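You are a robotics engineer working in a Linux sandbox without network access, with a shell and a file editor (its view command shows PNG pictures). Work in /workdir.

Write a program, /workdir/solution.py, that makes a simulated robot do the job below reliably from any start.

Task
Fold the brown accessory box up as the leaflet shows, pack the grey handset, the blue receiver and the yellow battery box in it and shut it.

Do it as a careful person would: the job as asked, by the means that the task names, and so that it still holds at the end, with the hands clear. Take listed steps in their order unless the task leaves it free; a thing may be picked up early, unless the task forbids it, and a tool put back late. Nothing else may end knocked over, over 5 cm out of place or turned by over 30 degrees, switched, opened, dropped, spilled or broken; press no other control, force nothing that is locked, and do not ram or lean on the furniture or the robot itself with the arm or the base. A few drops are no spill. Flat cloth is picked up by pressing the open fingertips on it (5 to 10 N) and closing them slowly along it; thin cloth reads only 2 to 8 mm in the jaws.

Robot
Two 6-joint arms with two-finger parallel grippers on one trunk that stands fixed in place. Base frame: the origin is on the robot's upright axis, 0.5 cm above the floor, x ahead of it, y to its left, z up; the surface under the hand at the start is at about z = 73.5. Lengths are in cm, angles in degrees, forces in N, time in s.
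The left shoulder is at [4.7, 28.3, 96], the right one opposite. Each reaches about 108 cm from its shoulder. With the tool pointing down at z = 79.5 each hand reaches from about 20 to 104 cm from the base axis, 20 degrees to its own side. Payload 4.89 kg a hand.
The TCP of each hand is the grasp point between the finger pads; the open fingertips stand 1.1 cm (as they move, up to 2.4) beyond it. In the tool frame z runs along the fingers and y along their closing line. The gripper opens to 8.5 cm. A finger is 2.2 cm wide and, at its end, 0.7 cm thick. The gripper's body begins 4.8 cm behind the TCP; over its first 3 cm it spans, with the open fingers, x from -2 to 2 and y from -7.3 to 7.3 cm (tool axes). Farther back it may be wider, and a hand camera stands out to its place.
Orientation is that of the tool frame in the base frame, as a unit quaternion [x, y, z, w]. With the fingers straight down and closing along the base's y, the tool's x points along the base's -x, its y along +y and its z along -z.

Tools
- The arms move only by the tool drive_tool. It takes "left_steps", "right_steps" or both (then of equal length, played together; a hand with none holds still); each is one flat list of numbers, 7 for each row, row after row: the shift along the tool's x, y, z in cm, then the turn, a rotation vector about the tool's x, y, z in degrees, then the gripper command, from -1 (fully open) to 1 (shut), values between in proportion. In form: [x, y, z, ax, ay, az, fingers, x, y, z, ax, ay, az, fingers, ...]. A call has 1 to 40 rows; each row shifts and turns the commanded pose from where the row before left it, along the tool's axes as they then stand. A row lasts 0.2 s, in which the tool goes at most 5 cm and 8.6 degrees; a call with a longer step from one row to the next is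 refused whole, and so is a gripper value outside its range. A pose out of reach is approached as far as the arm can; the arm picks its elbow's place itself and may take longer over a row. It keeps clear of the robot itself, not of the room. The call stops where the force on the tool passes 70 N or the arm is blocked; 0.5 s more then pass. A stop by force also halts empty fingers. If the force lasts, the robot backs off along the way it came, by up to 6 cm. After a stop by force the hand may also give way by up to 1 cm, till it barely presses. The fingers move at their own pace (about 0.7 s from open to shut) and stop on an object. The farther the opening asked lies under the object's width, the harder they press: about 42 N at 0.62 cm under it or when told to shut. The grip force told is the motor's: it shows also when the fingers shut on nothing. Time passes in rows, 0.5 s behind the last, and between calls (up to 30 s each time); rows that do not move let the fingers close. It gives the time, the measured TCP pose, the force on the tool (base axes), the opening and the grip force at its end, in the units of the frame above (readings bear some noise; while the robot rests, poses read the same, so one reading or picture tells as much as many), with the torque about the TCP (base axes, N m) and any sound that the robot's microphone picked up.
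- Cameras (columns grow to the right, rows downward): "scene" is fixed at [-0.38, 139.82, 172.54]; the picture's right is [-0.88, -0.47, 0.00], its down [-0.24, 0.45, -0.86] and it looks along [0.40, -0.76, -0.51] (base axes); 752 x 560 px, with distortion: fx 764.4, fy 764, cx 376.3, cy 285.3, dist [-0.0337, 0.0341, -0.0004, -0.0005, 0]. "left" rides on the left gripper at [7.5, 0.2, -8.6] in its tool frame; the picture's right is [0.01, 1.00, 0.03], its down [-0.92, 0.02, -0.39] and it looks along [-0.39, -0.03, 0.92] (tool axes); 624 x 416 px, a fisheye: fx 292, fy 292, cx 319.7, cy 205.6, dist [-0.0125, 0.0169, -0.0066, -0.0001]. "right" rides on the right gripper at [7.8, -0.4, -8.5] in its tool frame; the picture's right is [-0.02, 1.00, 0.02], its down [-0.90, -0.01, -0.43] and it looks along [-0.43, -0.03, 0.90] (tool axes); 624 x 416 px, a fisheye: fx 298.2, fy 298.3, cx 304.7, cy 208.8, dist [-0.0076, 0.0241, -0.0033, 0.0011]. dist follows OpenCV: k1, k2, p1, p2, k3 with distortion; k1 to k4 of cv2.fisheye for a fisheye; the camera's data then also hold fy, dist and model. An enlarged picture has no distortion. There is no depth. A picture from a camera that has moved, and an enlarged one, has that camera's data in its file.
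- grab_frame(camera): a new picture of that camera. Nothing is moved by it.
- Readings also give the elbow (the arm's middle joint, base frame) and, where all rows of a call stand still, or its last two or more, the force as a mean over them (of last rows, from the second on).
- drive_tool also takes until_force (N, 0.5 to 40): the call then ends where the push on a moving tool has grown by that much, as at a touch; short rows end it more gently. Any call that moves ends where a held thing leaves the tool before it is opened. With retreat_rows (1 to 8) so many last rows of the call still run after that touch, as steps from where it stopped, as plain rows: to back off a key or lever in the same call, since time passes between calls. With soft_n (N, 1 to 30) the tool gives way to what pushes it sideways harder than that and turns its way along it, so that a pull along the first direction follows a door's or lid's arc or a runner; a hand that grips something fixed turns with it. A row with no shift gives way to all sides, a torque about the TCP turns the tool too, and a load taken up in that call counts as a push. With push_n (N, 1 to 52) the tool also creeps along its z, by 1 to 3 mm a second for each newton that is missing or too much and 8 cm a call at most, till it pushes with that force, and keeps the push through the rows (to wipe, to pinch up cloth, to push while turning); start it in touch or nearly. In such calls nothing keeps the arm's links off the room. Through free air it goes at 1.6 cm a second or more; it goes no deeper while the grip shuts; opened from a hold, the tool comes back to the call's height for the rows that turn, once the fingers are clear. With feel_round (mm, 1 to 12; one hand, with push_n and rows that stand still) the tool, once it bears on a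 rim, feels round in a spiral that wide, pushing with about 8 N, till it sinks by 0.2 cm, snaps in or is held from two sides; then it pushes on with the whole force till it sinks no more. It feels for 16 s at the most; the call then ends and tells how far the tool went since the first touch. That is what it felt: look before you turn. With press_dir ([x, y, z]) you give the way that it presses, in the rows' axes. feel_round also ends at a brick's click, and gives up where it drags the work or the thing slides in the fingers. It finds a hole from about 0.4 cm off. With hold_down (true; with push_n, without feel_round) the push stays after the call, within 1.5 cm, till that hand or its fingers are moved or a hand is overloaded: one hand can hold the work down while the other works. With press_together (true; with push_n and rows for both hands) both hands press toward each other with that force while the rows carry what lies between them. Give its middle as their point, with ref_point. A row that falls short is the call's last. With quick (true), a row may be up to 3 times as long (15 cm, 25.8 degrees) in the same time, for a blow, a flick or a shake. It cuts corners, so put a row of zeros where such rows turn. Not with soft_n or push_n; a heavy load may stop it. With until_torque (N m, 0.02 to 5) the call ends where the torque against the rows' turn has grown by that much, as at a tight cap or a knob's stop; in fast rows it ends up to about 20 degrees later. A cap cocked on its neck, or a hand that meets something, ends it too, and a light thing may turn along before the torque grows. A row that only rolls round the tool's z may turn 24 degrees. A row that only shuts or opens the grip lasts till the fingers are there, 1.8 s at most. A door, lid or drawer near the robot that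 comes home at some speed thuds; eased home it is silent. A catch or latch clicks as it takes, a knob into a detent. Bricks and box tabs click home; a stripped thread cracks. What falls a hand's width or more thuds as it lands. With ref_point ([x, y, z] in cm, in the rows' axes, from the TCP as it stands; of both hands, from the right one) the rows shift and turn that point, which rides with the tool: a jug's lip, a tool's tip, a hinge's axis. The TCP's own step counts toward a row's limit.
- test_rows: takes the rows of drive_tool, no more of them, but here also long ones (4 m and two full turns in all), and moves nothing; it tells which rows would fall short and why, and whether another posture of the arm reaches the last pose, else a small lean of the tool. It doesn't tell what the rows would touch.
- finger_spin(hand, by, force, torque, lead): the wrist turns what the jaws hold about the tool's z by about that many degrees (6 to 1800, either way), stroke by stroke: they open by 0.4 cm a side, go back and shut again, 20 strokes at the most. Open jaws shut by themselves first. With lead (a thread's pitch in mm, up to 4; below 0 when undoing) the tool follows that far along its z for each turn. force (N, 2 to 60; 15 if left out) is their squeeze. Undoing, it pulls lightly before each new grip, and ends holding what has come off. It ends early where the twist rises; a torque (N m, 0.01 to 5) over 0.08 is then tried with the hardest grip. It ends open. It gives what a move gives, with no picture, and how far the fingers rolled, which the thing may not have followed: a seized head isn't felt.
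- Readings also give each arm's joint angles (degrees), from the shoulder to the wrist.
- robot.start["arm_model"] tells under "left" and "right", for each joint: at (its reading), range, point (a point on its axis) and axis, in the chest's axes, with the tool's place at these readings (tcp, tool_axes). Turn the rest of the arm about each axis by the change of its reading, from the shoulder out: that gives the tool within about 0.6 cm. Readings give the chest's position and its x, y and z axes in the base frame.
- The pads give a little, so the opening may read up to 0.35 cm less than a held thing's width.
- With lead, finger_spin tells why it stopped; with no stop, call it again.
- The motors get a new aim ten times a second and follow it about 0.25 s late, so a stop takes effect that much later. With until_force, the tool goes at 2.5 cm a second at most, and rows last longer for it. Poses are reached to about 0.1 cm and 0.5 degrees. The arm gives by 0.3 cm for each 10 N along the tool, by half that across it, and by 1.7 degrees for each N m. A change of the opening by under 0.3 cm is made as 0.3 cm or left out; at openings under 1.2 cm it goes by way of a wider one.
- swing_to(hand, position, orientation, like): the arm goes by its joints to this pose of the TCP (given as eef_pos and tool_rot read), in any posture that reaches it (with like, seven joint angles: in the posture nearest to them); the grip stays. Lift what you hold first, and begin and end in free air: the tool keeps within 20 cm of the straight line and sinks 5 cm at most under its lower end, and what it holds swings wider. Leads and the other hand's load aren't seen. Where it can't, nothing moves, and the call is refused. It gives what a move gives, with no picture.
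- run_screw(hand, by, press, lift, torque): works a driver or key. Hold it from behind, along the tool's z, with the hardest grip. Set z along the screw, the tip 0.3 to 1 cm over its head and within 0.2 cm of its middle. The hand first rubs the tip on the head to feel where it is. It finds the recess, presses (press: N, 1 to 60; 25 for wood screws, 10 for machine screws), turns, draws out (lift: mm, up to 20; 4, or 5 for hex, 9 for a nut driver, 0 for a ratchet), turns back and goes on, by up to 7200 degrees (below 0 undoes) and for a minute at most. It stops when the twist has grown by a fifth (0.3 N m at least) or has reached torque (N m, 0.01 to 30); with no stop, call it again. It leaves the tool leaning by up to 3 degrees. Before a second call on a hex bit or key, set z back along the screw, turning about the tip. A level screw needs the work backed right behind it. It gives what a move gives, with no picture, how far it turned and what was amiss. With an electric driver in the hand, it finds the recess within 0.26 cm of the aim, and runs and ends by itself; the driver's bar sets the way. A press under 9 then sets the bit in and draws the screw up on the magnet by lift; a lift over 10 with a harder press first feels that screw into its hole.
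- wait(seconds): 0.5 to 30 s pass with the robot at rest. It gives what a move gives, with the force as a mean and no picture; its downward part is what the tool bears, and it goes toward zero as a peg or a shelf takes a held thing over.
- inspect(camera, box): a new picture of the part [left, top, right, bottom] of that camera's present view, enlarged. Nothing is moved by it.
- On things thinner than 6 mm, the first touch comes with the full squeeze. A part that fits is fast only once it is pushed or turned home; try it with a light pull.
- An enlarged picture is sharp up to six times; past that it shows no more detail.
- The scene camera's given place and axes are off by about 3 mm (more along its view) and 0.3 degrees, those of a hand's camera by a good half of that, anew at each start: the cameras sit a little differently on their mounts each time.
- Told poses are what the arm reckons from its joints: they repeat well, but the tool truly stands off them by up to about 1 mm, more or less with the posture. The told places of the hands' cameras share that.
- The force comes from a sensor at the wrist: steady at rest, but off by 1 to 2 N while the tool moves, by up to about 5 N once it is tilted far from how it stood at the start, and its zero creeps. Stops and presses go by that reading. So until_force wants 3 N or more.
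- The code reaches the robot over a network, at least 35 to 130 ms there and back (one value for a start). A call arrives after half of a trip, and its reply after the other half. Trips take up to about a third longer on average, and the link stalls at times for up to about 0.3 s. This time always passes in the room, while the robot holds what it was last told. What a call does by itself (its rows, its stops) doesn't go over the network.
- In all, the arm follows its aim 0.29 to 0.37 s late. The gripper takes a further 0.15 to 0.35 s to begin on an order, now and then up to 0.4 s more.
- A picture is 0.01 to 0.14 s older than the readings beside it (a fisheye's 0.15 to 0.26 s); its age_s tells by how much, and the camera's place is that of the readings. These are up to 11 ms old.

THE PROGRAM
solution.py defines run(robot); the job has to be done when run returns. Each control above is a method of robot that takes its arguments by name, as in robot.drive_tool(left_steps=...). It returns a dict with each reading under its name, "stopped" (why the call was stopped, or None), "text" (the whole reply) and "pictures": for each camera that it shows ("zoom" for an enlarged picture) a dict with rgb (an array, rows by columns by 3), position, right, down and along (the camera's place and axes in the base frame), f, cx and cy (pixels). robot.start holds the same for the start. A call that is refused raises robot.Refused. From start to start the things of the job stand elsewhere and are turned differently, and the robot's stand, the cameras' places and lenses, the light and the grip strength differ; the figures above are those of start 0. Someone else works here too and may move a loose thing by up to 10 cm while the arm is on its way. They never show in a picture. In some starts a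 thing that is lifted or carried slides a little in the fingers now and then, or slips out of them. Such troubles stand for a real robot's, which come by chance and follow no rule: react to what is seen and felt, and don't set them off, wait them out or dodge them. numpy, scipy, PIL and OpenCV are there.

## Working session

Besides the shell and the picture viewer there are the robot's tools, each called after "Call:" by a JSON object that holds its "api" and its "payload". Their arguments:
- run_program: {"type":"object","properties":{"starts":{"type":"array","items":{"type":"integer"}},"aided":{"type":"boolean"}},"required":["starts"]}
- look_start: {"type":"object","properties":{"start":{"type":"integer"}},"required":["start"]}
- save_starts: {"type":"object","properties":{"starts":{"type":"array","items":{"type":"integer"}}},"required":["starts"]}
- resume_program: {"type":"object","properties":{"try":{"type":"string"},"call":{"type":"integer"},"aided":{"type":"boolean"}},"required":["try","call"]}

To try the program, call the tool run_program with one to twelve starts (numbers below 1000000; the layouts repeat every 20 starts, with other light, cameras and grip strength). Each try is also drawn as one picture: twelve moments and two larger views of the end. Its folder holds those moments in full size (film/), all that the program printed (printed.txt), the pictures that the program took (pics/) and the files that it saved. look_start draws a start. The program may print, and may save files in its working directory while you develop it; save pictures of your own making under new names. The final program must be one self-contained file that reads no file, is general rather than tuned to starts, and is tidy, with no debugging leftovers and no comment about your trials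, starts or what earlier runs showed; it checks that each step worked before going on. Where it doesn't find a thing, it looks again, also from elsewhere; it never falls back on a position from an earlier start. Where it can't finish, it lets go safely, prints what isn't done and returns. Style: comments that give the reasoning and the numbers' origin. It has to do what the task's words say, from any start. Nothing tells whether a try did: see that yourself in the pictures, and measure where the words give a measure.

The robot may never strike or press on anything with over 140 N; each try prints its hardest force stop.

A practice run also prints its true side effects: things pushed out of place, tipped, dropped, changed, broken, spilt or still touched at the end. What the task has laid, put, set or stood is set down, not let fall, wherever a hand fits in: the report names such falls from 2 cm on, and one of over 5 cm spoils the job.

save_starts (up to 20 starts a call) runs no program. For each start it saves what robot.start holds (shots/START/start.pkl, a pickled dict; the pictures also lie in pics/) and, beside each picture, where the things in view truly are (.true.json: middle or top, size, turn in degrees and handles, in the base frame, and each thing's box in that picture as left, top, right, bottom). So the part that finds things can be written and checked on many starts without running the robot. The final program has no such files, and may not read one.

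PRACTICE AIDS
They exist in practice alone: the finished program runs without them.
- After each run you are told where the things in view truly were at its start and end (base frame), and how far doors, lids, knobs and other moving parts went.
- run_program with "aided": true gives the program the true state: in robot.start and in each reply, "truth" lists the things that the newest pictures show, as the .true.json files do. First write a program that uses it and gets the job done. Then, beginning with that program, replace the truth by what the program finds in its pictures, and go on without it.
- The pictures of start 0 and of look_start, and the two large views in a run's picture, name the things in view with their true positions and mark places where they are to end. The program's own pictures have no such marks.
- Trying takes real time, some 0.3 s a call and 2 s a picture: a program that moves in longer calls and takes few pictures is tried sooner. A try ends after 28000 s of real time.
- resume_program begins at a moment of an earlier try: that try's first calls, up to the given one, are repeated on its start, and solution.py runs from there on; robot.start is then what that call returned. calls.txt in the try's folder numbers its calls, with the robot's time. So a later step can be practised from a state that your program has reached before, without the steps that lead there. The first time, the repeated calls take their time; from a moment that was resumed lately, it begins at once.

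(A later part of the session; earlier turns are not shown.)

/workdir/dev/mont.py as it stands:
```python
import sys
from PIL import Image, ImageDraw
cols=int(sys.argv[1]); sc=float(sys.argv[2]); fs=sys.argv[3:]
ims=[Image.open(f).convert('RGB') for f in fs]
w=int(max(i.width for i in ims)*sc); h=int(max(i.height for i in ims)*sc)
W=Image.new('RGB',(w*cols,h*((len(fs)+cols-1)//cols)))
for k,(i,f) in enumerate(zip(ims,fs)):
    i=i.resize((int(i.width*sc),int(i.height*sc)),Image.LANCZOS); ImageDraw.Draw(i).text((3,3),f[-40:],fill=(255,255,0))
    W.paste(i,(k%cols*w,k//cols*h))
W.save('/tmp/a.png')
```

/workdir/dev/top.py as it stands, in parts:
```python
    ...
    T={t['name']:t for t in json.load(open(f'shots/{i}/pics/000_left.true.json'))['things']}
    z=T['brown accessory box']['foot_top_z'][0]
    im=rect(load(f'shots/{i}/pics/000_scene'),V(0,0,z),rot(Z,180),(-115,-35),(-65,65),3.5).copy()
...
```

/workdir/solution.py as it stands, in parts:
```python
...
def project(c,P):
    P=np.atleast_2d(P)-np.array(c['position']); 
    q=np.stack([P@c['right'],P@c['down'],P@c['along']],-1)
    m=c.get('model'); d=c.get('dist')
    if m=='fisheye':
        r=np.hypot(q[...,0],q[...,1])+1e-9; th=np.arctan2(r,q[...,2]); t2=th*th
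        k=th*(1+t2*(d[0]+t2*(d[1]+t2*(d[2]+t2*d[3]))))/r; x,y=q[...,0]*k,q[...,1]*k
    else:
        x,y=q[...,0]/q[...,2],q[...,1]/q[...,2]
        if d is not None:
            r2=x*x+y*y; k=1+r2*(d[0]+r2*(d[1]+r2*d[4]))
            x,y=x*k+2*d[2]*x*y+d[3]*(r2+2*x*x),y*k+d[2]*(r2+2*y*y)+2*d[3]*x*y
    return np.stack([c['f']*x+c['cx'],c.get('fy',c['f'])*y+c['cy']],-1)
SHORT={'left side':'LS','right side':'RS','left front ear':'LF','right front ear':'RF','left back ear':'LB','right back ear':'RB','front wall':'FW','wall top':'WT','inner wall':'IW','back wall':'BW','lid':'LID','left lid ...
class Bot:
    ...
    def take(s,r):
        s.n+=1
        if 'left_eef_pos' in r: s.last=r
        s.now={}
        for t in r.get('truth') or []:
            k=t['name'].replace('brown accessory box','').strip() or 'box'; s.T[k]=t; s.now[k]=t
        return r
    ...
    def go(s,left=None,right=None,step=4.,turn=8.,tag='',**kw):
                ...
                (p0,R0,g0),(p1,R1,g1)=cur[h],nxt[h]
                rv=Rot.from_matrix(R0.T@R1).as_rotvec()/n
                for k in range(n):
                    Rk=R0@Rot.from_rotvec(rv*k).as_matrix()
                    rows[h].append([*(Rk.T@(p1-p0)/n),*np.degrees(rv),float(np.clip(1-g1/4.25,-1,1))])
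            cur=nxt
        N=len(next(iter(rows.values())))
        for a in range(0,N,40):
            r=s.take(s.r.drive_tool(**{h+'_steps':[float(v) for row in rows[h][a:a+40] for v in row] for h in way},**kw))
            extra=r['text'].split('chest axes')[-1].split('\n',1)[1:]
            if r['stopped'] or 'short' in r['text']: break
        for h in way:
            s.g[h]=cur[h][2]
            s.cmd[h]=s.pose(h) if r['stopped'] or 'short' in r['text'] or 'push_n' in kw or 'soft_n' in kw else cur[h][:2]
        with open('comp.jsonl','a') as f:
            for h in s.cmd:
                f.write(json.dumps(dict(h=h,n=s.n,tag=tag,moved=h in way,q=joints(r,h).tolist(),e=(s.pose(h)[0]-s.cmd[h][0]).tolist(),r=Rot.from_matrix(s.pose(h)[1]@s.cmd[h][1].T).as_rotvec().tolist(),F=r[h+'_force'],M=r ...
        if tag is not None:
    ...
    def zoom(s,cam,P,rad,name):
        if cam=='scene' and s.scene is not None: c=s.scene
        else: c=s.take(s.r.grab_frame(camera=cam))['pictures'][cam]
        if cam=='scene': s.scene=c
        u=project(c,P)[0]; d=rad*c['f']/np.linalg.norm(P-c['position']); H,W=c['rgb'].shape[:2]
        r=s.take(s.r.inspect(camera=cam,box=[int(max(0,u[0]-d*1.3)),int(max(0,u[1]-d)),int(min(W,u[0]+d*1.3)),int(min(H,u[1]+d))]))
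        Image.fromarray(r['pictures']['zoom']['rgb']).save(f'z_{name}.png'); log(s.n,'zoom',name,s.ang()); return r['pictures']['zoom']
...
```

View /tmp/a.png

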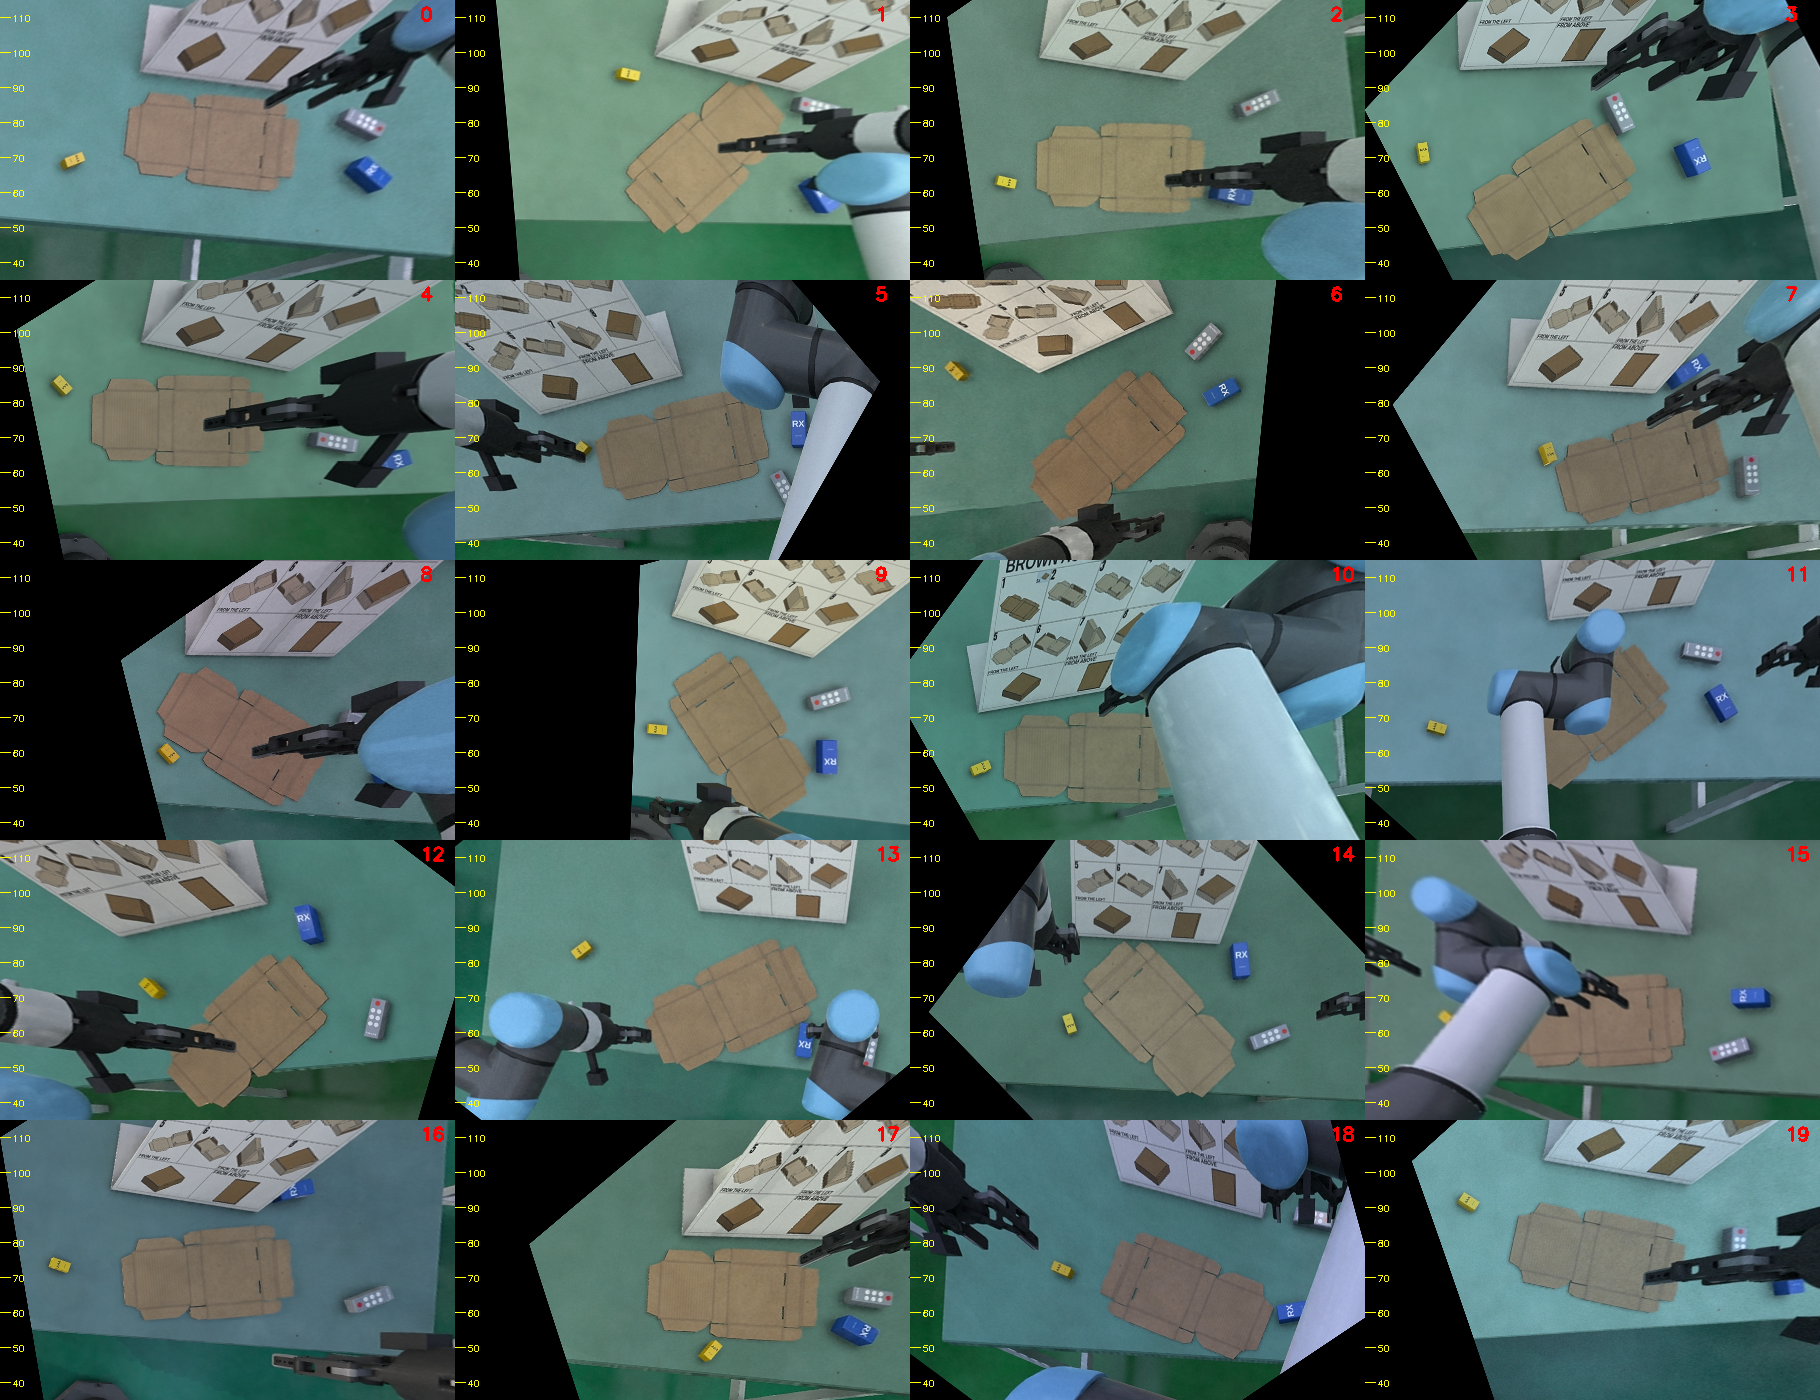

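```bash
cd /workdir
cat > dev/core1.py <<'EOF'
import cv2
import numpy as np
from scipy import ndimage
from scipy.optimize import least_squares
from scipy.spatial.transform import Rotation

X, Y, Z = np.eye(3)
HANDS = ("left", "right")

# ---------------------------------------------------------------------------------------------
# The blank, in its own frame: origin on the table under the middle of the floor, y toward the
# lid, x across. All figures are the die-cut's measures in cm; hinges lie in the card's mid-plane.
CARD = 0.3
SIDE_X, END_Y, EAR_Y, WALL = 8.65, 8.15, 7.83, 4.1
TOP, INNER = 0.68, 3.88
WING_X, LID, WING, FLAP = 8.2, 15.3, 3.3, 3.3
LID_Y = END_Y + WALL
FLAP_Y = LID_Y + LID


class Trouble(Exception):
    """A step did not work out."""


def vec(*parts):
    return np.array(parts, float)


def unit(v):
    return np.asarray(v, float) / np.linalg.norm(v)


def sind(deg):
    return np.sin(np.radians(deg))


def cosd(deg):
    return np.cos(np.radians(deg))


def rot(axis, deg):
    return Rotation.from_rotvec(unit(axis) * np.radians(deg)).as_matrix()


def wrap(deg, period=360):
    return (deg + period / 2) % period - period / 2


def tool_axes(along, camera_side):
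    """Tool orientation with the fingers pointing along, and the camera (tool +x) to that side."""
    z = unit(along)
    x = unit(camera_side - z * (camera_side @ z))
    return np.column_stack([x, np.cross(z, x), z])


def tip_length(width):
    """How far the fingertips stand beyond the TCP: they swing on 5.7 cm links, upright at 1 cm."""
    return 2.32 - 5.7 * (1 - np.sqrt(1 - ((width / 2 - 0.52) / 5.7) ** 2)) + 0.0014 * width ** 2


class Pose:
    """Where a hand is to be: TCP, tool axes and opening."""

    def __init__(self, p, R, width):
        self.p, self.R, self.width = np.asarray(p, float), R, width

    def __add__(self, shift):
        return Pose(self.p + shift, self.R, self.width)

    def opened(self, width):
        return Pose(self.p, self.R, width)

    @property
    def tips(self):
        return self.p + self.R[:, 2] * tip_length(self.width)


class Frame:
    """The blank's frame on the table. Its x always points away from the robot, so with the lid
    to the right it is a mirror image: blank and robot are symmetric, and one plan serves both."""

    def __init__(self, x, y, z, yaw, mirror=1):
        self.origin, self.yaw, self.mirror = vec(x, y, z), yaw, mirror
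        self.axes = rot(Z, yaw) * vec(mirror, 1, 1)

    def world(self, p):
        return self.origin + np.asarray(p, float) @ self.axes.T

    def local(self, p):
        return (np.asarray(p, float) - self.origin) @ self.axes

    def pose(self, p, along, camera_side, width, finger=None):
        """The pose that puts the point between the fingertips at p; with finger (a direction),
        the inner edge of the fingertip on that side instead."""
        R = tool_axes(self.axes @ along, self.axes @ camera_side)
        side = 0 if finger is None else np.sign(R[:, 1] @ self.axes @ finger)
        return Pose(self.world(p) - R @ vec(0, side * width / 2, tip_length(width)), R, width)


def leaning(toward, deg):
    """Direction of the fingers when the hand leans that way from upright."""
    return -Z * cosd(deg) - np.asarray(toward, float) * sind(deg)


class Arms:
    """Drives the hands through absolute poses and keeps the newest readings."""

    def __init__(self, robot):
        self.robot, self.now, self.heard = robot, robot.start, ""
        self.aim = {hand: self.at(hand) for hand in HANDS}
        self.zero = {hand: np.zeros(3) for hand in HANDS}

    def at(self, hand):
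        R = Rotation.from_quat(self.now[hand + "_tool_rot"]).as_matrix()
        return Pose(self.now[hand + "_eef_pos"], R, min(self.now[hand + "_gripper_width"], 8.5))

    def force(self, hand):
        return np.array(self.now[hand + "_force"]) - self.zero[hand]

    def tare(self, hand):
        """In free air: zero the force, whose offset changes with tilt, and count from where the
        hand truly is, which takes out the arm's 0.1 cm of lag."""
        self.zero[hand] = np.array(self.now[hand + "_force"])
        self.aim[hand] = self.at(hand).opened(self.aim[hand].width)

    def give(self, hand, push):
        """How far beyond a contact to aim for that push (N, base axes). The arm is a spring of
        about 31 N/cm away from its shoulder and 21 N/cm else; the elbow couples reach and height."""
        reach = self.aim[hand].p - vec(6, 42 if hand == "left" else -42, 0)
        turn = rot(Z, np.degrees(np.arctan2(reach[1], reach[0])))
        spring = turn @ np.array([[31, 0, -7], [0, 21, 0], [-7, 0, 21]]) @ turn.T
        return np.linalg.solve(spring, push)

    def rows(self, ways, step, turn):
        """Rows for the hands' lists of poses; the hands pass their n-th poses together."""
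        rows = {hand: [] for hand in ways}
        here = {hand: self.aim[hand] for hand in ways}
        for i in range(max(map(len, ways.values()))):
            there = {hand: way[min(i, len(way) - 1)] for hand, way in ways.items()}
            spin = {h: Rotation.from_matrix(here[h].R.T @ there[h].R).as_rotvec() for h in ways}
            count = int(np.ceil(max(max(np.linalg.norm(there[h].p - here[h].p) / step,
                                        np.degrees(np.linalg.norm(spin[h])) / turn, 1) for h in ways)))
            for hand in ways:
                shift = (there[hand].p - here[hand].p) / count
                grip = np.clip(1 - there[hand].width / 4.25, -1, 1)
                for k in range(count):
                    R = here[hand].R @ Rotation.from_rotvec(spin[hand] * k / count).as_matrix()
                    rows[hand].append([*(shift @ R), *np.degrees(spin[hand] / count), grip])
            here = there
        return {hand: np.array(r) for hand, r in rows.items()}

    def move(self, ways, step=4.5, turn=8.4, **options):
        """Play the ways ({hand: poses}). Returns whether a touch asked for ended them early."""
        rows = self.rows(ways, step, turn)
        self.heard = ""
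        for first in range(0, len(rows[next(iter(ways))]), 40):
            steps = {hand + "_steps": r[first:first + 40].ravel().tolist() for hand, r in rows.items()}
            self.now = self.robot.drive_tool(**steps, **options)
            self.heard += self.now["text"]
            if self.now["stopped"] or "short" in self.now["text"]:
                for hand in ways:
                    self.aim[hand] = self.at(hand).opened(ways[hand][-1].width)
                if "until_force" in options and "as was asked" in (self.now["stopped"] or ""):
                    return True
                raise Trouble("a move was cut short: " + (self.now["stopped"] or "out of reach"))
        for hand, way in ways.items():
            self.aim[hand] = way[-1]
        return False

    def go(self, hand, *poses, **options):
        return self.move({hand: poses}, **options)

    def wait(self, seconds):
        self.now = self.robot.wait(seconds=seconds)
        self.heard += self.now["text"]
EOF
cat > dev/core3.py <<'EOF'


class Job:
    def __init__(self, robot):
        self.arms = Arms(robot)
        self.box = None

    @property
    def front(self):
        return "right" if self.box.mirror > 0 else "left"

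    @property
    def back(self):
        return "left" if self.box.mirror > 0 else "right"

    def outward(self, hand):
        return Y if hand == self.back else -Y

    def travel(self, goals, height=7.0):
        """Up, across at a height over the table that clears the walls, and down to the goals."""
        ways = {}
        for hand, goal in goals.items():
            here = self.arms.aim[hand]
            rise = [max(0, self.box.origin[2] + height - pose.tips[2]) for pose in (here, goal)]
            ways[hand] = [here + Z * rise[0], goal + Z * rise[1], goal + Z * min(rise[1], 1.5), goal]
        self.arms.move(ways)

    def hold_pose(self, hand, y, z=CARD):
        out = self.outward(hand)
        return self.box.pose((0, y, z + 1.1 * sind(30)), leaning(out, 30), out, 4.5)

    def hold(self, hand, y, force, z=CARD):
        arms = self.arms
        touch = self.hold_pose(hand, y, z)
        arms.tare(hand)
        arms.go(hand, touch, touch + arms.give(hand, -force * Z), step=0.6)

    def peel_pose(self, hand, p, out, width=8.5):
        side = self.outward(hand) if abs(out[0]) > 0.5 else -X
        return self.box.pose(p, leaning(out, 4), side, width, finger=out)

    def peel(self, hand, hinge, out, length, push, angle=75):
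        """Raise a flat panel by its cut edge."""
        arms, box = self.arms, self.box
        inward = box.axes @ -out
        edge = hinge * vec(1, 1, 0) + out * length
        arms.tare(hand)
        down = arms.give(hand, -4 * Z)
        arms.go(hand, self.peel_pose(hand, edge + out * 0.8, out) + down,
                self.peel_pose(hand, edge + out * 0.8, out) + down,
                self.peel_pose(hand, edge, out) + down + arms.give(hand, inward * push / 2), step=0.6)
        for _ in range(4):
            missing = push - arms.force(hand) @ -inward
            if abs(missing) < 0.15 * push:
                break
            arms.go(hand, arms.aim[hand] + arms.give(hand, inward * missing))
        slip = inward * ((arms.at(hand).p - self.peel_pose(hand, edge, out).p) @ inward)
        way = []
        for a in np.r_[0, 3, np.linspace(8, angle, 7)]:
            radial, tangent = out * cosd(a) + Z * sind(a), Z * cosd(a) - out * sind(a)
            load = box.axes @ (tangent * 13 / length - radial * push)
            way.append(self.peel_pose(hand, hinge + radial * length - tangent * 0.1, out) + slip + arms.give(hand, load))
        arms.go(hand, *way, step=1.5)
        log('   slip', slip, 'radial', arms.force(hand) @ box.axes @ radial)
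        return arms.force(hand) @ box.axes @ radial > 0.35 * push

    def fold(self, hand, hinge, out, length, angle):
        """Peel a panel up, get the pad behind it and bend it over."""
        arms, box = self.arms, self.box
        if not self.peel(hand, hinge, out, length, 18):
            raise Trouble("slipped off")
        way = [self.peel_pose(hand, hinge + out * 1.0 + Z * (length + 1.2), out),
               self.peel_pose(hand, hinge + out * (length + 1) + Z * (length + 0.5), out),
               self.peel_pose(hand, hinge + out * (length + 0.8) + Z * 0.3, out)]
        arms.go(hand, *way, step=2.5)
        way = []
        for a in (25, 45, 65, 85):
            way.append(self.peel_pose(hand, hinge + out * (length * cosd(a) + 0.1) + Z * max(0.3, length * sind(a) - 1.3), out))
        for a in np.linspace(100, angle, 4):
            radial, tangent = out * cosd(a) + Z * sind(a), Z * cosd(a) - out * sind(a)
            way.append(self.peel_pose(hand, hinge + radial * (length - 1.1) - tangent * CARD / 2, out)
                       + arms.give(hand, box.axes @ tangent * 12 / (length - 1.1)))
        arms.go(hand, *way)
        arms.wait(5)
        arms.go(hand, way[-2], way[-4], way[2], way[2] + Z * 3)

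    def fold_sides(self):
        for s in (-1, 1):
            hinge, out = vec(s * SIDE_X, -2.5, CARD / 2), s * X
            goals = {self.front: self.peel_pose(self.front, hinge + out * (WALL + 0.8) + Z * 0.8, out)}
            if s < 0:
                goals[self.back] = self.hold_pose(self.back, 3.5) + Z * 0.8
            self.travel(goals)
            if s < 0:
                self.hold(self.back, 3.5, 36)
            self.fold(self.front, hinge, out, WALL, 143)

    def ear_way(self, hand, s):
        end = self.outward(hand)
        hinge = vec(s * (SIDE_X + 0.15), 0, 1.0) + end * EAR_Y
        way = []
        for a in np.linspace(-25, 160, 10):
            along, behind = end * cosd(a) - s * X * sind(a), end * sind(a) + s * X * cosd(a)
            half = max(0.7 * abs(behind[0]) + 1.1 * abs(behind[1]), 1.3 * abs(behind[0]) + 0.7 * abs(behind[1]))
            way.append(self.box.pose(hinge + along * 3.0 + behind * (half + CARD / 2), -Z, end, 0))
        return way

    def fold_ears(self):
        for hand, holder in ((self.front, self.back), (self.back, self.front)):
            for s in (1, -1):
                way = self.ear_way(hand, s)
                goals = {hand: way[0]}
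                y = 3.5 * self.outward(holder)[1]
                if s > 0:
                    goals[holder] = self.hold_pose(holder, y) + Z * 0.8
                self.travel(goals)
                if s > 0:
                    self.hold(holder, y, 15)
                self.arms.go(hand, *way)
                self.arms.wait(4)
                self.arms.go(hand, *way[-2:-7:-1], way[-6] + Z * 5)

    def roll_front(self):
        arms, hand = self.arms, self.front
        hinge, out, length = vec(0, -END_Y, CARD / 2), -Y, WALL + TOP + INNER
        self.travel({hand: self.peel_pose(hand, hinge + out * (length + 0.8) + Z * 0.8, out),
                     self.back: self.hold_pose(self.back, 2.5) + Z * 0.8})
        self.hold(self.back, 2.5, 30)
        ok = self.peel(hand, hinge, out, length, 7)
        arms.go(hand, self.peel_pose(hand, hinge + out * 2.5 + Z * (length + 1.2), out),
               self.peel_pose(hand, hinge + out * (length + 1) + Z * (length + 0.5), out))
EOF
cat > dev/aid.py <<'EOF'

# ======================= dev aids =======================
import json
from PIL import Image
np.set_printoptions(precision=2,suppress=True,linewidth=200)
def log(*a):
    with open('log.txt','a') as f: print(*a,file=f)
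SHORT={'left side':'LS','right side':'RS','left front ear':'LF','right front ear':'RF','left back ear':'LB','right back ear':'RB','front wall':'FW','wall top':'WT','inner wall':'IW','back wall':'BW','lid':'LID','left lid wing':'LW','right lid wing':'RW','lid flap':'FL'}
class Spy:
    """logs every call with the truth's changes"""
    def __init__(s,robot):
        s.r=robot; s.start=robot.start; s.Refused=robot.Refused; s.T={}; s.n=0; s.shown={}; s.note('start',{},robot.start)
    def note(s,name,kw,r):
        import traceback
        for t in r.get('truth') or []: s.T[t['name'].replace('brown accessory box','').strip() or 'box']=t
        with open('truth.jsonl','a') as f: f.write(json.dumps(dict(n=s.n,name=name,r={k:v for k,v in r.items() if k not in('pictures','arm_model')}),default=str)+'\n')
        cur={v:f"{v}{s.T[k]['now']+0.01:.0f}" for k,v in SHORT.items() if k in s.T}
        if 'box' in s.T: b=s.T['box']; cur['box']=f"box{b['centre']} y{b['yaw']:.0f} t{b['tilt']}"
        ch=' '.join(v for k,v in cur.items() if s.shown.get(k,k+'0')!=v and v!=k+'-0'); s.shown=cur
        who=[f.name for f in traceback.extract_stack() if f.name not in('note','call','go','move','wait','<lambda>')][-1]
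        hs=[h for h in HANDS if h+'_steps' in kw] if name!='wait' else HANDS
        extra=r['text'].split('chest axes')[-1].split('\n',1)[1:] if 'chest axes' in r['text'] else []
        if name in('grab_frame','inspect') and not ch: return
        log(s.n,who if name=='drive_tool' else name,f"{r.get('t',0):.0f}s",*[f"{h[0]}F{r[h+'_force']} w{r[h+'_gripper_width']}".replace(', ',' ') for h in hs],ch,*[e[:250] for e in extra])
    def __getattr__(s,name):
        def call(**kw):
            r=getattr(s.r,name)(**kw); s.n+=1; s.note(name,kw,r); return r
        return call
    def frame(s):
        b=s.T['box']; yaw=b['yaw']
        P=[(s.T[k]['pivot'][:2],v) for k,v in {'left side':(-8.65,0),'right side':(8.65,0),'front wall':(0,-8.15),'back wall':(0,8.15)}.items() if k in s.T]
        return Frame(b['centre'][0],b['centre'][1],(b['foot_top_z'][0]+b['centre'][2]-.15)/2,yaw,1 if abs(yaw)<90 else -1)
    def snap(s,name,P=None,rad=16,cam='scene'):
        c=s.grab_frame(camera=cam)['pictures'][cam]
        P=s.frame().world((0,0,2) if P is None else P); q=P-c['position']; d=q@c['along']
        u=c['f']*np.array([q@c['right'],q@c['down']])/d+[c['cx'],c['cy']]; d=rad*c['f']/d; H,W=c['rgb'].shape[:2]
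        r=s.inspect(camera=cam,box=[int(max(0,u[0]-d*1.3)),int(max(0,u[1]-d)),int(min(W,u[0]+d*1.3)),int(min(H,u[1]+d))])
        Image.fromarray(r['pictures']['zoom']['rgb']).save(f'z_{s.n:03d}_{name}.png')
EOF
cat > dev/m1.py <<'EOF'
def run(robot):
    spy=Spy(robot); job=Job(spy); arms=job.arms; job.box=spy.frame()
    def grips(f): return {job.front:f.pose((0,-3,CARD),-Z,-X,4.5),job.back:f.pose((0,22,CARD),-Z,-X,4.5)}
    b=job.box
    job.travel({h:p+Z for h,p in grips(b).items()})
    for h in HANDS: arms.tare(h)
    arms.move({h:[p,p+arms.give(h,-8*Z)] for h,p in grips(b).items()},step=.5)
    t=Frame(65,-4,b.origin[2],-3)
    arms.move({h:[p+arms.give(h,-8*Z)] for h,p in grips(t).items()},step=1.2)
    arms.move({h:[p+3*Z] for h,p in grips(t).items()})
    job.box=spy.frame(); job.fold_sides(); spy.snap('sides')
    job.box=spy.frame(); job.fold_ears(); spy.snap('ears')
    job.box=spy.frame(); job.roll_front(); spy.snap('front')
EOF
cat > dev/mk.sh <<'EOF'
cd /workdir; cat dev/core?.py dev/aid.py $1 > solution.py; python3 -m py_compile solution.py; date
EOF
cat > dev/last.sh <<'EOF'
cd /workdir; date; cd $(ls -d runs/*|tail -1); pwd; cat log.txt; tail -5 printed.txt; ls z_*.png >/dev/null 2>&1 && python3 ../../dev/mont.py 3 ${1:-.8} z_*.png
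EOF
sh dev/mk.sh dev/m1.py
```

```text
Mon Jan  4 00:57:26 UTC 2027
```

Call:
{"api": "run_program", "payload": {"starts": [0], "aided": true}}

```text
start 0: the program crashed; ended at 51 s after 23 calls; force stops 0; side effects: none; picture: runs/008_start0/film.png
truly, at the start (base frame, cm): brown accessory box middle [72.9, -0.5, 73.7], turned -6.0 degrees; grey handset middle [77.3, -34.2, 74.5], turned 153.0 degrees; brown accessory box inside top [72.9, -0.4, 73.8], turned -6.0 degrees; blue receiver middle [63.0, -35.9, 74.8], turned -40.0 degrees; yellow battery box middle [67.3, 46.1, 74.3], turned -159.0 degrees; brown accessory box left lid wing middle [65.3, 20.6, 73.7], turned to 0.0 degrees (shut 90.0, open 0.0); brown accessory box left back ear middle [63.3, 10.7, 73.7], turned to 0.0 degrees (shut 90.0, open 0.0); brown accessory box lid middle [75.0, 19.3, 73.7], turned to 0.0 degrees (shut 90.0, open 0.0); brown accessory box lid flap middle [76.0, 28.5, 73.7], turned to 0.0 degrees (shut 90.0, open 0.0); brown accessory box back wall middle [74.0, 9.6, 73.7], turned to -0.0 degrees (shut 90.0, open 0.0); brown accessory box right lid wing middle [84.7, 18.5, 73.7], turned to 0.0 degrees (shut 90.0, open 0.0); brown accessory box left side middle [62.2, 0.6, 73.7], turned to 0.0 degrees (shut 90.0, open 0.0); brown accessory box right back ear middle [84.6, 8.4, 73.7], turned to 0.0 degrees (shut 90.0, open 0.0); brown accessory box left front ear middle [61.2, -9.7, 73.7], turned to -0.0 degrees (shut 90.0, open 0.0); brown accessory box inner wall middle [71.3, -15.4, 73.7], turned to 0.0 degrees (shut 90.0, open 0.0); brown accessory box wall top middle [71.6, -13.1, 73.7], turned to 0.0 degrees (shut 90.0, open 0.0)
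truly, at the end (base frame, cm): brown accessory box middle [66.4, -2.8, 73.7], turned -4.0 degrees; grey handset middle [77.3, -34.2, 74.5], turned 153.0 degrees; brown accessory box inside top [66.4, -2.6, 73.8], turned -4.0 degrees; blue receiver middle [63.0, -35.9, 74.8], turned -40.0 degrees; yellow battery box middle [67.3, 46.1, 74.3], turned -159.0 degrees; brown accessory box right side middle [75.4, -3.4, 75.7], turned to 80.3 degrees (shut 90.0, open 0.0); brown accessory box right front ear middle [74.8, -13.7, 75.7], turned to -0.8 degrees (shut 90.0, open 0.0); brown accessory box back wall middle [67.1, 7.4, 73.7], turned to 0.0 degrees (shut 90.0, open 0.0); brown accessory box left side middle [57.4, -2.2, 75.7], turned to 77.9 degrees (shut 90.0, open 0.0); brown accessory box left back ear middle [58.0, 8.0, 75.7], turned to -0.7 degrees (shut 90.0, open 0.0); brown accessory box front wall middle [65.8, -13.0, 73.7], turned to 0.0 degrees (shut 90.0, open 0.0); brown accessory box right back ear middle [76.1, 6.8, 75.7], turned to -0.8 degrees (shut 90.0, open 0.0); brown accessory box wall top middle [65.6, -15.3, 73.7], turned to -0.0 degrees (shut 90.0, open 0.0); brown accessory box inner wall middle [65.4, -17.7, 73.7], turned to -0.0 degrees (shut 90.0, open 0.0); brown accessory box lid middle [67.8, 17.1, 73.7], turned to -0.1 degrees (shut 90.0, open 0.0); brown accessory box left front ear middle [56.7, -12.5, 75.7], turned to -0.7 degrees (shut 90.0, open 0.0)
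truly, parts that move: brown accessory box left lid wing turns from 90 (shut) to 0 (open) degrees: 0 at the start, 0 to 0 on the way, 0 at the end; brown accessory box left back ear turns from 90 (shut) to 0 (open) degrees: 0 at the start, -0.7 to 0.1 on the way, -0.7 at the end; brown accessory box lid turns from 90 (shut) to 0 (open) degrees: 0 at the start, -0.1 to 0 on the way, -0.1 at the end; brown accessory box lid flap turns from 90 (shut) to 0 (open) degrees: 0 at the start, 0 to 0 on the way, 0 at the end; brown accessory box back wall turns from 90 (shut) to 0 (open) degrees: -0 at the start, -0 to 0.1 on the way, 0 at the end; brown accessory box right lid wing turns from 90 (shut) to 0 (open) degrees: 0 at the start, 0 to 0.1 on the way, 0.1 at the end; brown accessory box left side turns from 90 (shut) to 0 (open) degrees: 0 at the start, 0 to 134.5 on the way, 77.9 at the end; brown accessory box right back ear turns from 90 (shut) to 0 (open) degrees: 0 at the start, -8.4 to 0.1 on the way, -0.8 at the end
Traceback (most recent call last):
  File "solution.py", line 356, in run
    job.box=spy.frame(); job.fold_ears(); spy.snap('ears')
                         ~~~~~~~~~~~~~^^
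  File "solution.py", line 291, in fold_ears
    self.travel(goals)
    ~~~~~~~~~~~^^^^^^^
  File "solution.py", line 201, in travel
    self.arms.move(ways)
    ~~~~~~~~~~~~~~^^^^^^
  File "solution.py", line 165, in move
    raise Trouble("a move was cut short: " + (self.now["stopped"] or "out of reach"))
<run_path>.Trouble: a move was cut short: stopped in row 3 (left hand): the held thing left the tool; the commanded pose is now the measured one
```

```bash
sh /workdir/dev/last.sh
```

```text
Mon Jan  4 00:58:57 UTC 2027
/workdir/runs/008_start0
0 start 0s box[72.9, -0.5, 73.7] y-6 t0
1 travel 3s lF[0.0 0.0 0.2] w4.53 rF[0.5 0.0 0.4] w4.53 
2 run 5s lF[1.3 -0.3 9.6] w4.55 rF[1.2 0.4 9.4] w4.55 
3 run 7s lF[4.5 1.4 9.0] w4.55 rF[2.7 1.0 11.0] w4.55 box[66.5, -2.9, 73.7] y-4 t0
4 run 8s lF[0.0 -0.2 -0.4] w4.53 rF[0.2 0.6 -0.4] w4.53 box[66.4, -2.9, 73.7] y-4 t0
5 travel 12s lF[-0.6 -0.8 2.7] w4.53 rF[0.3 0.3 0.3] w8.53 
6 hold 14s lF[-4.3 -1.4 44.2] w3.88 
7 peel 16s rF[-5.2 -0.2 4.7] w8.55 
8 peel 17s rF[-15.6 1.2 3.9] w8.55 box[66.5, -2.9, 73.7] y-3 t0
9 peel 20s rF[-10.4 1.4 13.6] w8.55 LS69 box[66.6, -2.9, 73.7] y-3 t0
   slip [ 0.28 -0.02  0.  ] radial 15.358649237838632
10 fold 21s rF[0.4 0.2 0.3] w8.53 LS32 box[66.7, -2.9, 73.7] y-3 t0
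11 fold 24s rF[-2.0 0.7 6.1] w8.55 LS134
12 wait 29s lF[-0.5 -3.2 39.9] w4.67 rF[-1.7 0.6 6.0] w8.55 LS135 LF-1 LB-1
13 fold 32s rF[0.1 0.6 0.0] w8.53 LS78 box[66.7, -2.8, 73.7] y-3 t0
14 travel 34s rF[0.0 0.3 0.2] w8.53 
15 peel 35s rF[15.9 -1.1 2.2] w8.55 box[66.6, -2.8, 73.7] y-3 t0
16 peel 38s rF[9.3 -3.3 11.6] w8.55 RS72 box[66.5, -2.8, 73.7] y-4 t0
   slip [ 0.15 -0.01 -0.  ] radial 13.477703660549116
17 fold 40s rF[0.3 0.1 0.8] w8.53 RS34
18 fold 42s rF[11.0 0.9 3.3] w8.55 RS137 RF-3 RB-3
19 wait 47s lF[-4.6 -0.8 40.7] w4.72 rF[9.2 0.1 2.8] w8.55 RS138 RF-8 RB-8
20 fold 49s rF[0.0 0.5 0.2] w8.53 RS80 RF-1 RB-1
23 travel 50s lF[-0.4 -0.4 2.3] w4.4 rF[0.2 0.5 0.4] w4.08 box[66.4, -2.8, 73.7] y-4 t0 stopped in row 3 (left hand): the held thing left the tool; the commanded pose is now the measured one
    self.arms.move(ways)
    ~~~~~~~~~~~~~~^^^^^^
  File "solution.py", line 165, in move
    raise Trouble("a move was cut short: " + (self.now["stopped"] or "out of reach"))
<run_path>.Trouble: a move was cut short: stopped in row 3 (left hand): the held thing left the tool; the commanded pose is now the measured one
```

```bash
cd /workdir; python3 - <<'EOF'
s=open('dev/core3.py').read()
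s=s.replace("z + 1.1 * sind(30)), leaning(out, 30), out, 4.5)","z + 0.5), leaning(out, 30), out, 0)")
s=s.replace("def fold(self, hand, hinge, out, length, angle):","def fold(self, hand, hinge, out, length, angle, force):")
s=s.replace("arms.give(hand, box.axes @ tangent * 12 / (length - 1.1)))","arms.give(hand, box.axes @ tangent * (force if a == angle else 4)))")
s=s.replace("self.fold(self.front, hinge, out, WALL, 143)","self.fold(self.front, hinge, out, WALL, 143, 13)")
s=s[:s.index("        arms.go(hand, self.peel_pose(hand, hinge + out * 2.5 + Z * (length + 1.2), out),")]
s+='''
        def nose(y, z, width=3.2):
            return self.box.pose((0, y - 0.7, z), -Z, -X, width, finger=Y)

        arms.go(hand, self.peel_pose(hand, hinge + out * 2.5 + Z * (length + 1.2), out),
                nose(-END_Y - length - 1, length + 1), nose(-END_Y - length - 1, 2))
        way = [nose(-END_Y - length * cosd(a) - 0.75, length * sind(a) - 1.6) for a in (25, 40, 55, 70, 88)]
        arms.go(hand, *way)
        way = [nose(-8.0 + 2.9 * sind(b) - 0.15 * cosd(b), 4.6 + 2.9 * cosd(b) + 0.15 * sind(b)) for b in (25, 45, 68, 90)]
        arms.go(hand, *way)
        arms.go(hand, nose(-4.8, 3.8), nose(-4.6, 3.0))
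        arms.go(hand, nose(-4.45, 2.0), step=0.5)
        for w in (2.2, 1.5, 0.8):
            arms.go(hand, *[self.box.pose((0, -7.81 + max(w - 1.1, 0) / 2, 2.0), -Z, -X, w)] * 3)
        arms.go(hand, *[arms.aim[hand].opened(3)] * 3, arms.aim[hand].opened(3) + Z * 5)

    def fold_lid_edges(self):
        hand = self.back
        panels = [(vec(s * WING_X, 21.5, CARD / 2), s * X) for s in (1, -1)] + [(vec(0, FLAP_Y, CARD / 2), Y)]
        for i, (hinge, out) in enumerate(panels):
            goals = {hand: self.peel_pose(hand, hinge + out * (WING + 0.8) + Z * 0.8, out)}
            if i == 0:
                goals[self.front] = self.hold_pose(self.front, 14) + Z * 0.8
            self.travel(goals)
            if i == 0:
                self.hold(self.front, 14, 38)
            self.fold(hand, hinge, out, WING, 162, 5)
'''
s=s.replace("""        way = [self.peel_pose(hand, hinge + out * 1.0 + Z * (length + 1.2), out),
               self.peel_pose(hand, hinge + out * (length + 1) + Z * (length + 0.5), out),
               self.peel_pose(hand, hinge + out * (length + 0.8) + Z * 0.3, out)]""","""        width = 8.5 if out[0] else 3.5
        way = [self.peel_pose(hand, hinge + out * 1.0 + Z * (length + 1.2), out),
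               self.peel_pose(hand, hinge + out * (length + 1) + Z * (length + 0.5), out, width),
               self.peel_pose(hand, hinge + out * (length + 0.8) + Z * 0.3, out, width)]""")
s=s.replace("length * sind(a) - 1.3), out))","length * sind(a) - 1.3), out, width))").replace("- tangent * CARD / 2, out)","- tangent * CARD / 2, out, width)")
open('dev/core3.py','w').write(s)
s=open('dev/m1.py').read()
s+="    job.box=spy.frame(); job.fold_lid_edges(); spy.snap('lid',(0,10,2),20)\n"
open('dev/m1.py','w').write(s)
EOF
sh dev/mk.sh dev/m1.py
```

```text
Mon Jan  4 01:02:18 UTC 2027
```

Call:
{"api": "run_program", "payload": {"starts": [0], "aided": true}}

```text
start 0: the program ran to its end; ended at 190 s after 86 calls; force stops 0; side effects: rk box lid is still touched; picture: runs/009_start0/film.png
truly, at the start (base frame, cm): brown accessory box middle [72.9, -0.5, 73.7], turned -6.0 degrees; grey handset middle [77.3, -34.2, 74.5], turned 153.0 degrees; brown accessory box inside top [72.9, -0.4, 73.8], turned -6.0 degrees; blue receiver middle [63.0, -35.9, 74.8], turned -40.0 degrees; yellow battery box middle [67.3, 46.1, 74.3], turned -159.0 degrees; brown accessory box left lid wing middle [65.3, 20.6, 73.7], turned to 0.0 degrees (shut 90.0, open 0.0); brown accessory box left back ear middle [63.3, 10.7, 73.7], turned to 0.0 degrees (shut 90.0, open 0.0); brown accessory box lid middle [75.0, 19.3, 73.7], turned to 0.0 degrees (shut 90.0, open 0.0); brown accessory box lid flap middle [76.0, 28.5, 73.7], turned to 0.0 degrees (shut 90.0, open 0.0); brown accessory box back wall middle [74.0, 9.6, 73.7], turned to -0.0 degrees (shut 90.0, open 0.0); brown accessory box right lid wing middle [84.7, 18.5, 73.7], turned to 0.0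 degrees (shut 90.0, open 0.0); brown accessory box left side middle [62.2, 0.6, 73.7], turned to 0.0 degrees (shut 90.0, open 0.0); brown accessory box right back ear middle [84.6, 8.4, 73.7], turned to 0.0 degrees (shut 90.0, open 0.0); brown accessory box left front ear middle [61.2, -9.7, 73.7], turned to -0.0 degrees (shut 90.0, open 0.0); brown accessory box inner wall middle [71.3, -15.4, 73.7], turned to 0.0 degrees (shut 90.0, open 0.0); brown accessory box wall top middle [71.6, -13.1, 73.7], turned to 0.0 degrees (shut 90.0, open 0.0)
truly, at the end (base frame, cm): brown accessory box middle [66.1, -2.9, 73.7], turned -3.0 degrees; grey handset middle [77.3, -34.2, 74.5], turned 153.0 degrees; brown accessory box inside top [66.1, -2.7, 73.8], turned -3.0 degrees; blue receiver middle [63.0, -35.9, 74.8], turned -40.0 degrees; yellow battery box middle [67.3, 46.1, 74.3], turned -159.0 degrees; brown accessory box back wall middle [66.7, 7.3, 73.7], turned to -0.1 degrees (shut 90.0, open 0.0); brown accessory box lid flap middle [67.8, 24.4, 75.3], turned to 97.2 degrees (shut 90.0, open 0.0); brown accessory box lid middle [67.3, 17.0, 73.7], turned to 0.1 degrees (shut 90.0, open 0.0); brown accessory box right back ear middle [73.4, 4.5, 76.2], turned to 90.6 degrees (shut 90.0, open 0.0); brown accessory box left back ear middle [59.7, 5.4, 76.2], turned to 89.7 degrees (shut 90.0, open 0.0); brown accessory box left lid wing middle [59.3, 17.8, 75.2], turned to 93.6 degrees (shut 90.0, open 0.0); brown accessory box right lid wing middle [75.5, 16.8, 75.2], turned to 91.0 degrees (shut 90.0, open 0.0); brown accessory box right side middle [75.2, -3.4, 75.7], turned to 77.6 degrees (shut 90.0, open 0.0); brown accessory box left side middle [57.0, -2.3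, 75.7], turned to 75.5 degrees (shut 90.0, open 0.0); brown accessory box right front ear middle [72.2, -11.1, 76.2], turned to 90.4 degrees (shut 90.0, open 0.0); brown accessory box left front ear middle [59.0, -10.4, 76.3], turned to 88.1 degrees (shut 90.0, open 0.0)
truly, parts that move: brown accessory box left lid wing turns from 90 (shut) to 0 (open) degrees: 0 at the start, 0 to 160.3 on the way, 93.6 at the end; brown accessory box left back ear turns from 90 (shut) to 0 (open) degrees: 0 at the start, -10.9 to 155.7 on the way, 89.7 at the end; brown accessory box lid turns from 90 (shut) to 0 (open) degrees: 0 at the start, -0.1 to 0.1 on the way, 0.1 at the end; brown accessory box lid flap turns from 90 (shut) to 0 (open) degrees: 0 at the start, 0 to 166.2 on the way, 97.2 at the end; brown accessory box back wall turns from 90 (shut) to 0 (open) degrees: -0 at the start, -0.1 to 0.1 on the way, -0.1 at the end; brown accessory box right lid wing turns from 90 (shut) to 0 (open) degrees: 0 at the start, 0 to 156.6 on the way, 91 at the end; brown accessory box left side turns from 90 (shut) to 0 (open) degrees: 0 at the start, 0 to 139.5 on the way, 75.5 at the end; brown accessory box right back ear turns from 90 (shut) to 0 (open) degrees: 0 at the start, -21 to 157.3 on the way, 90.6 at the end
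```

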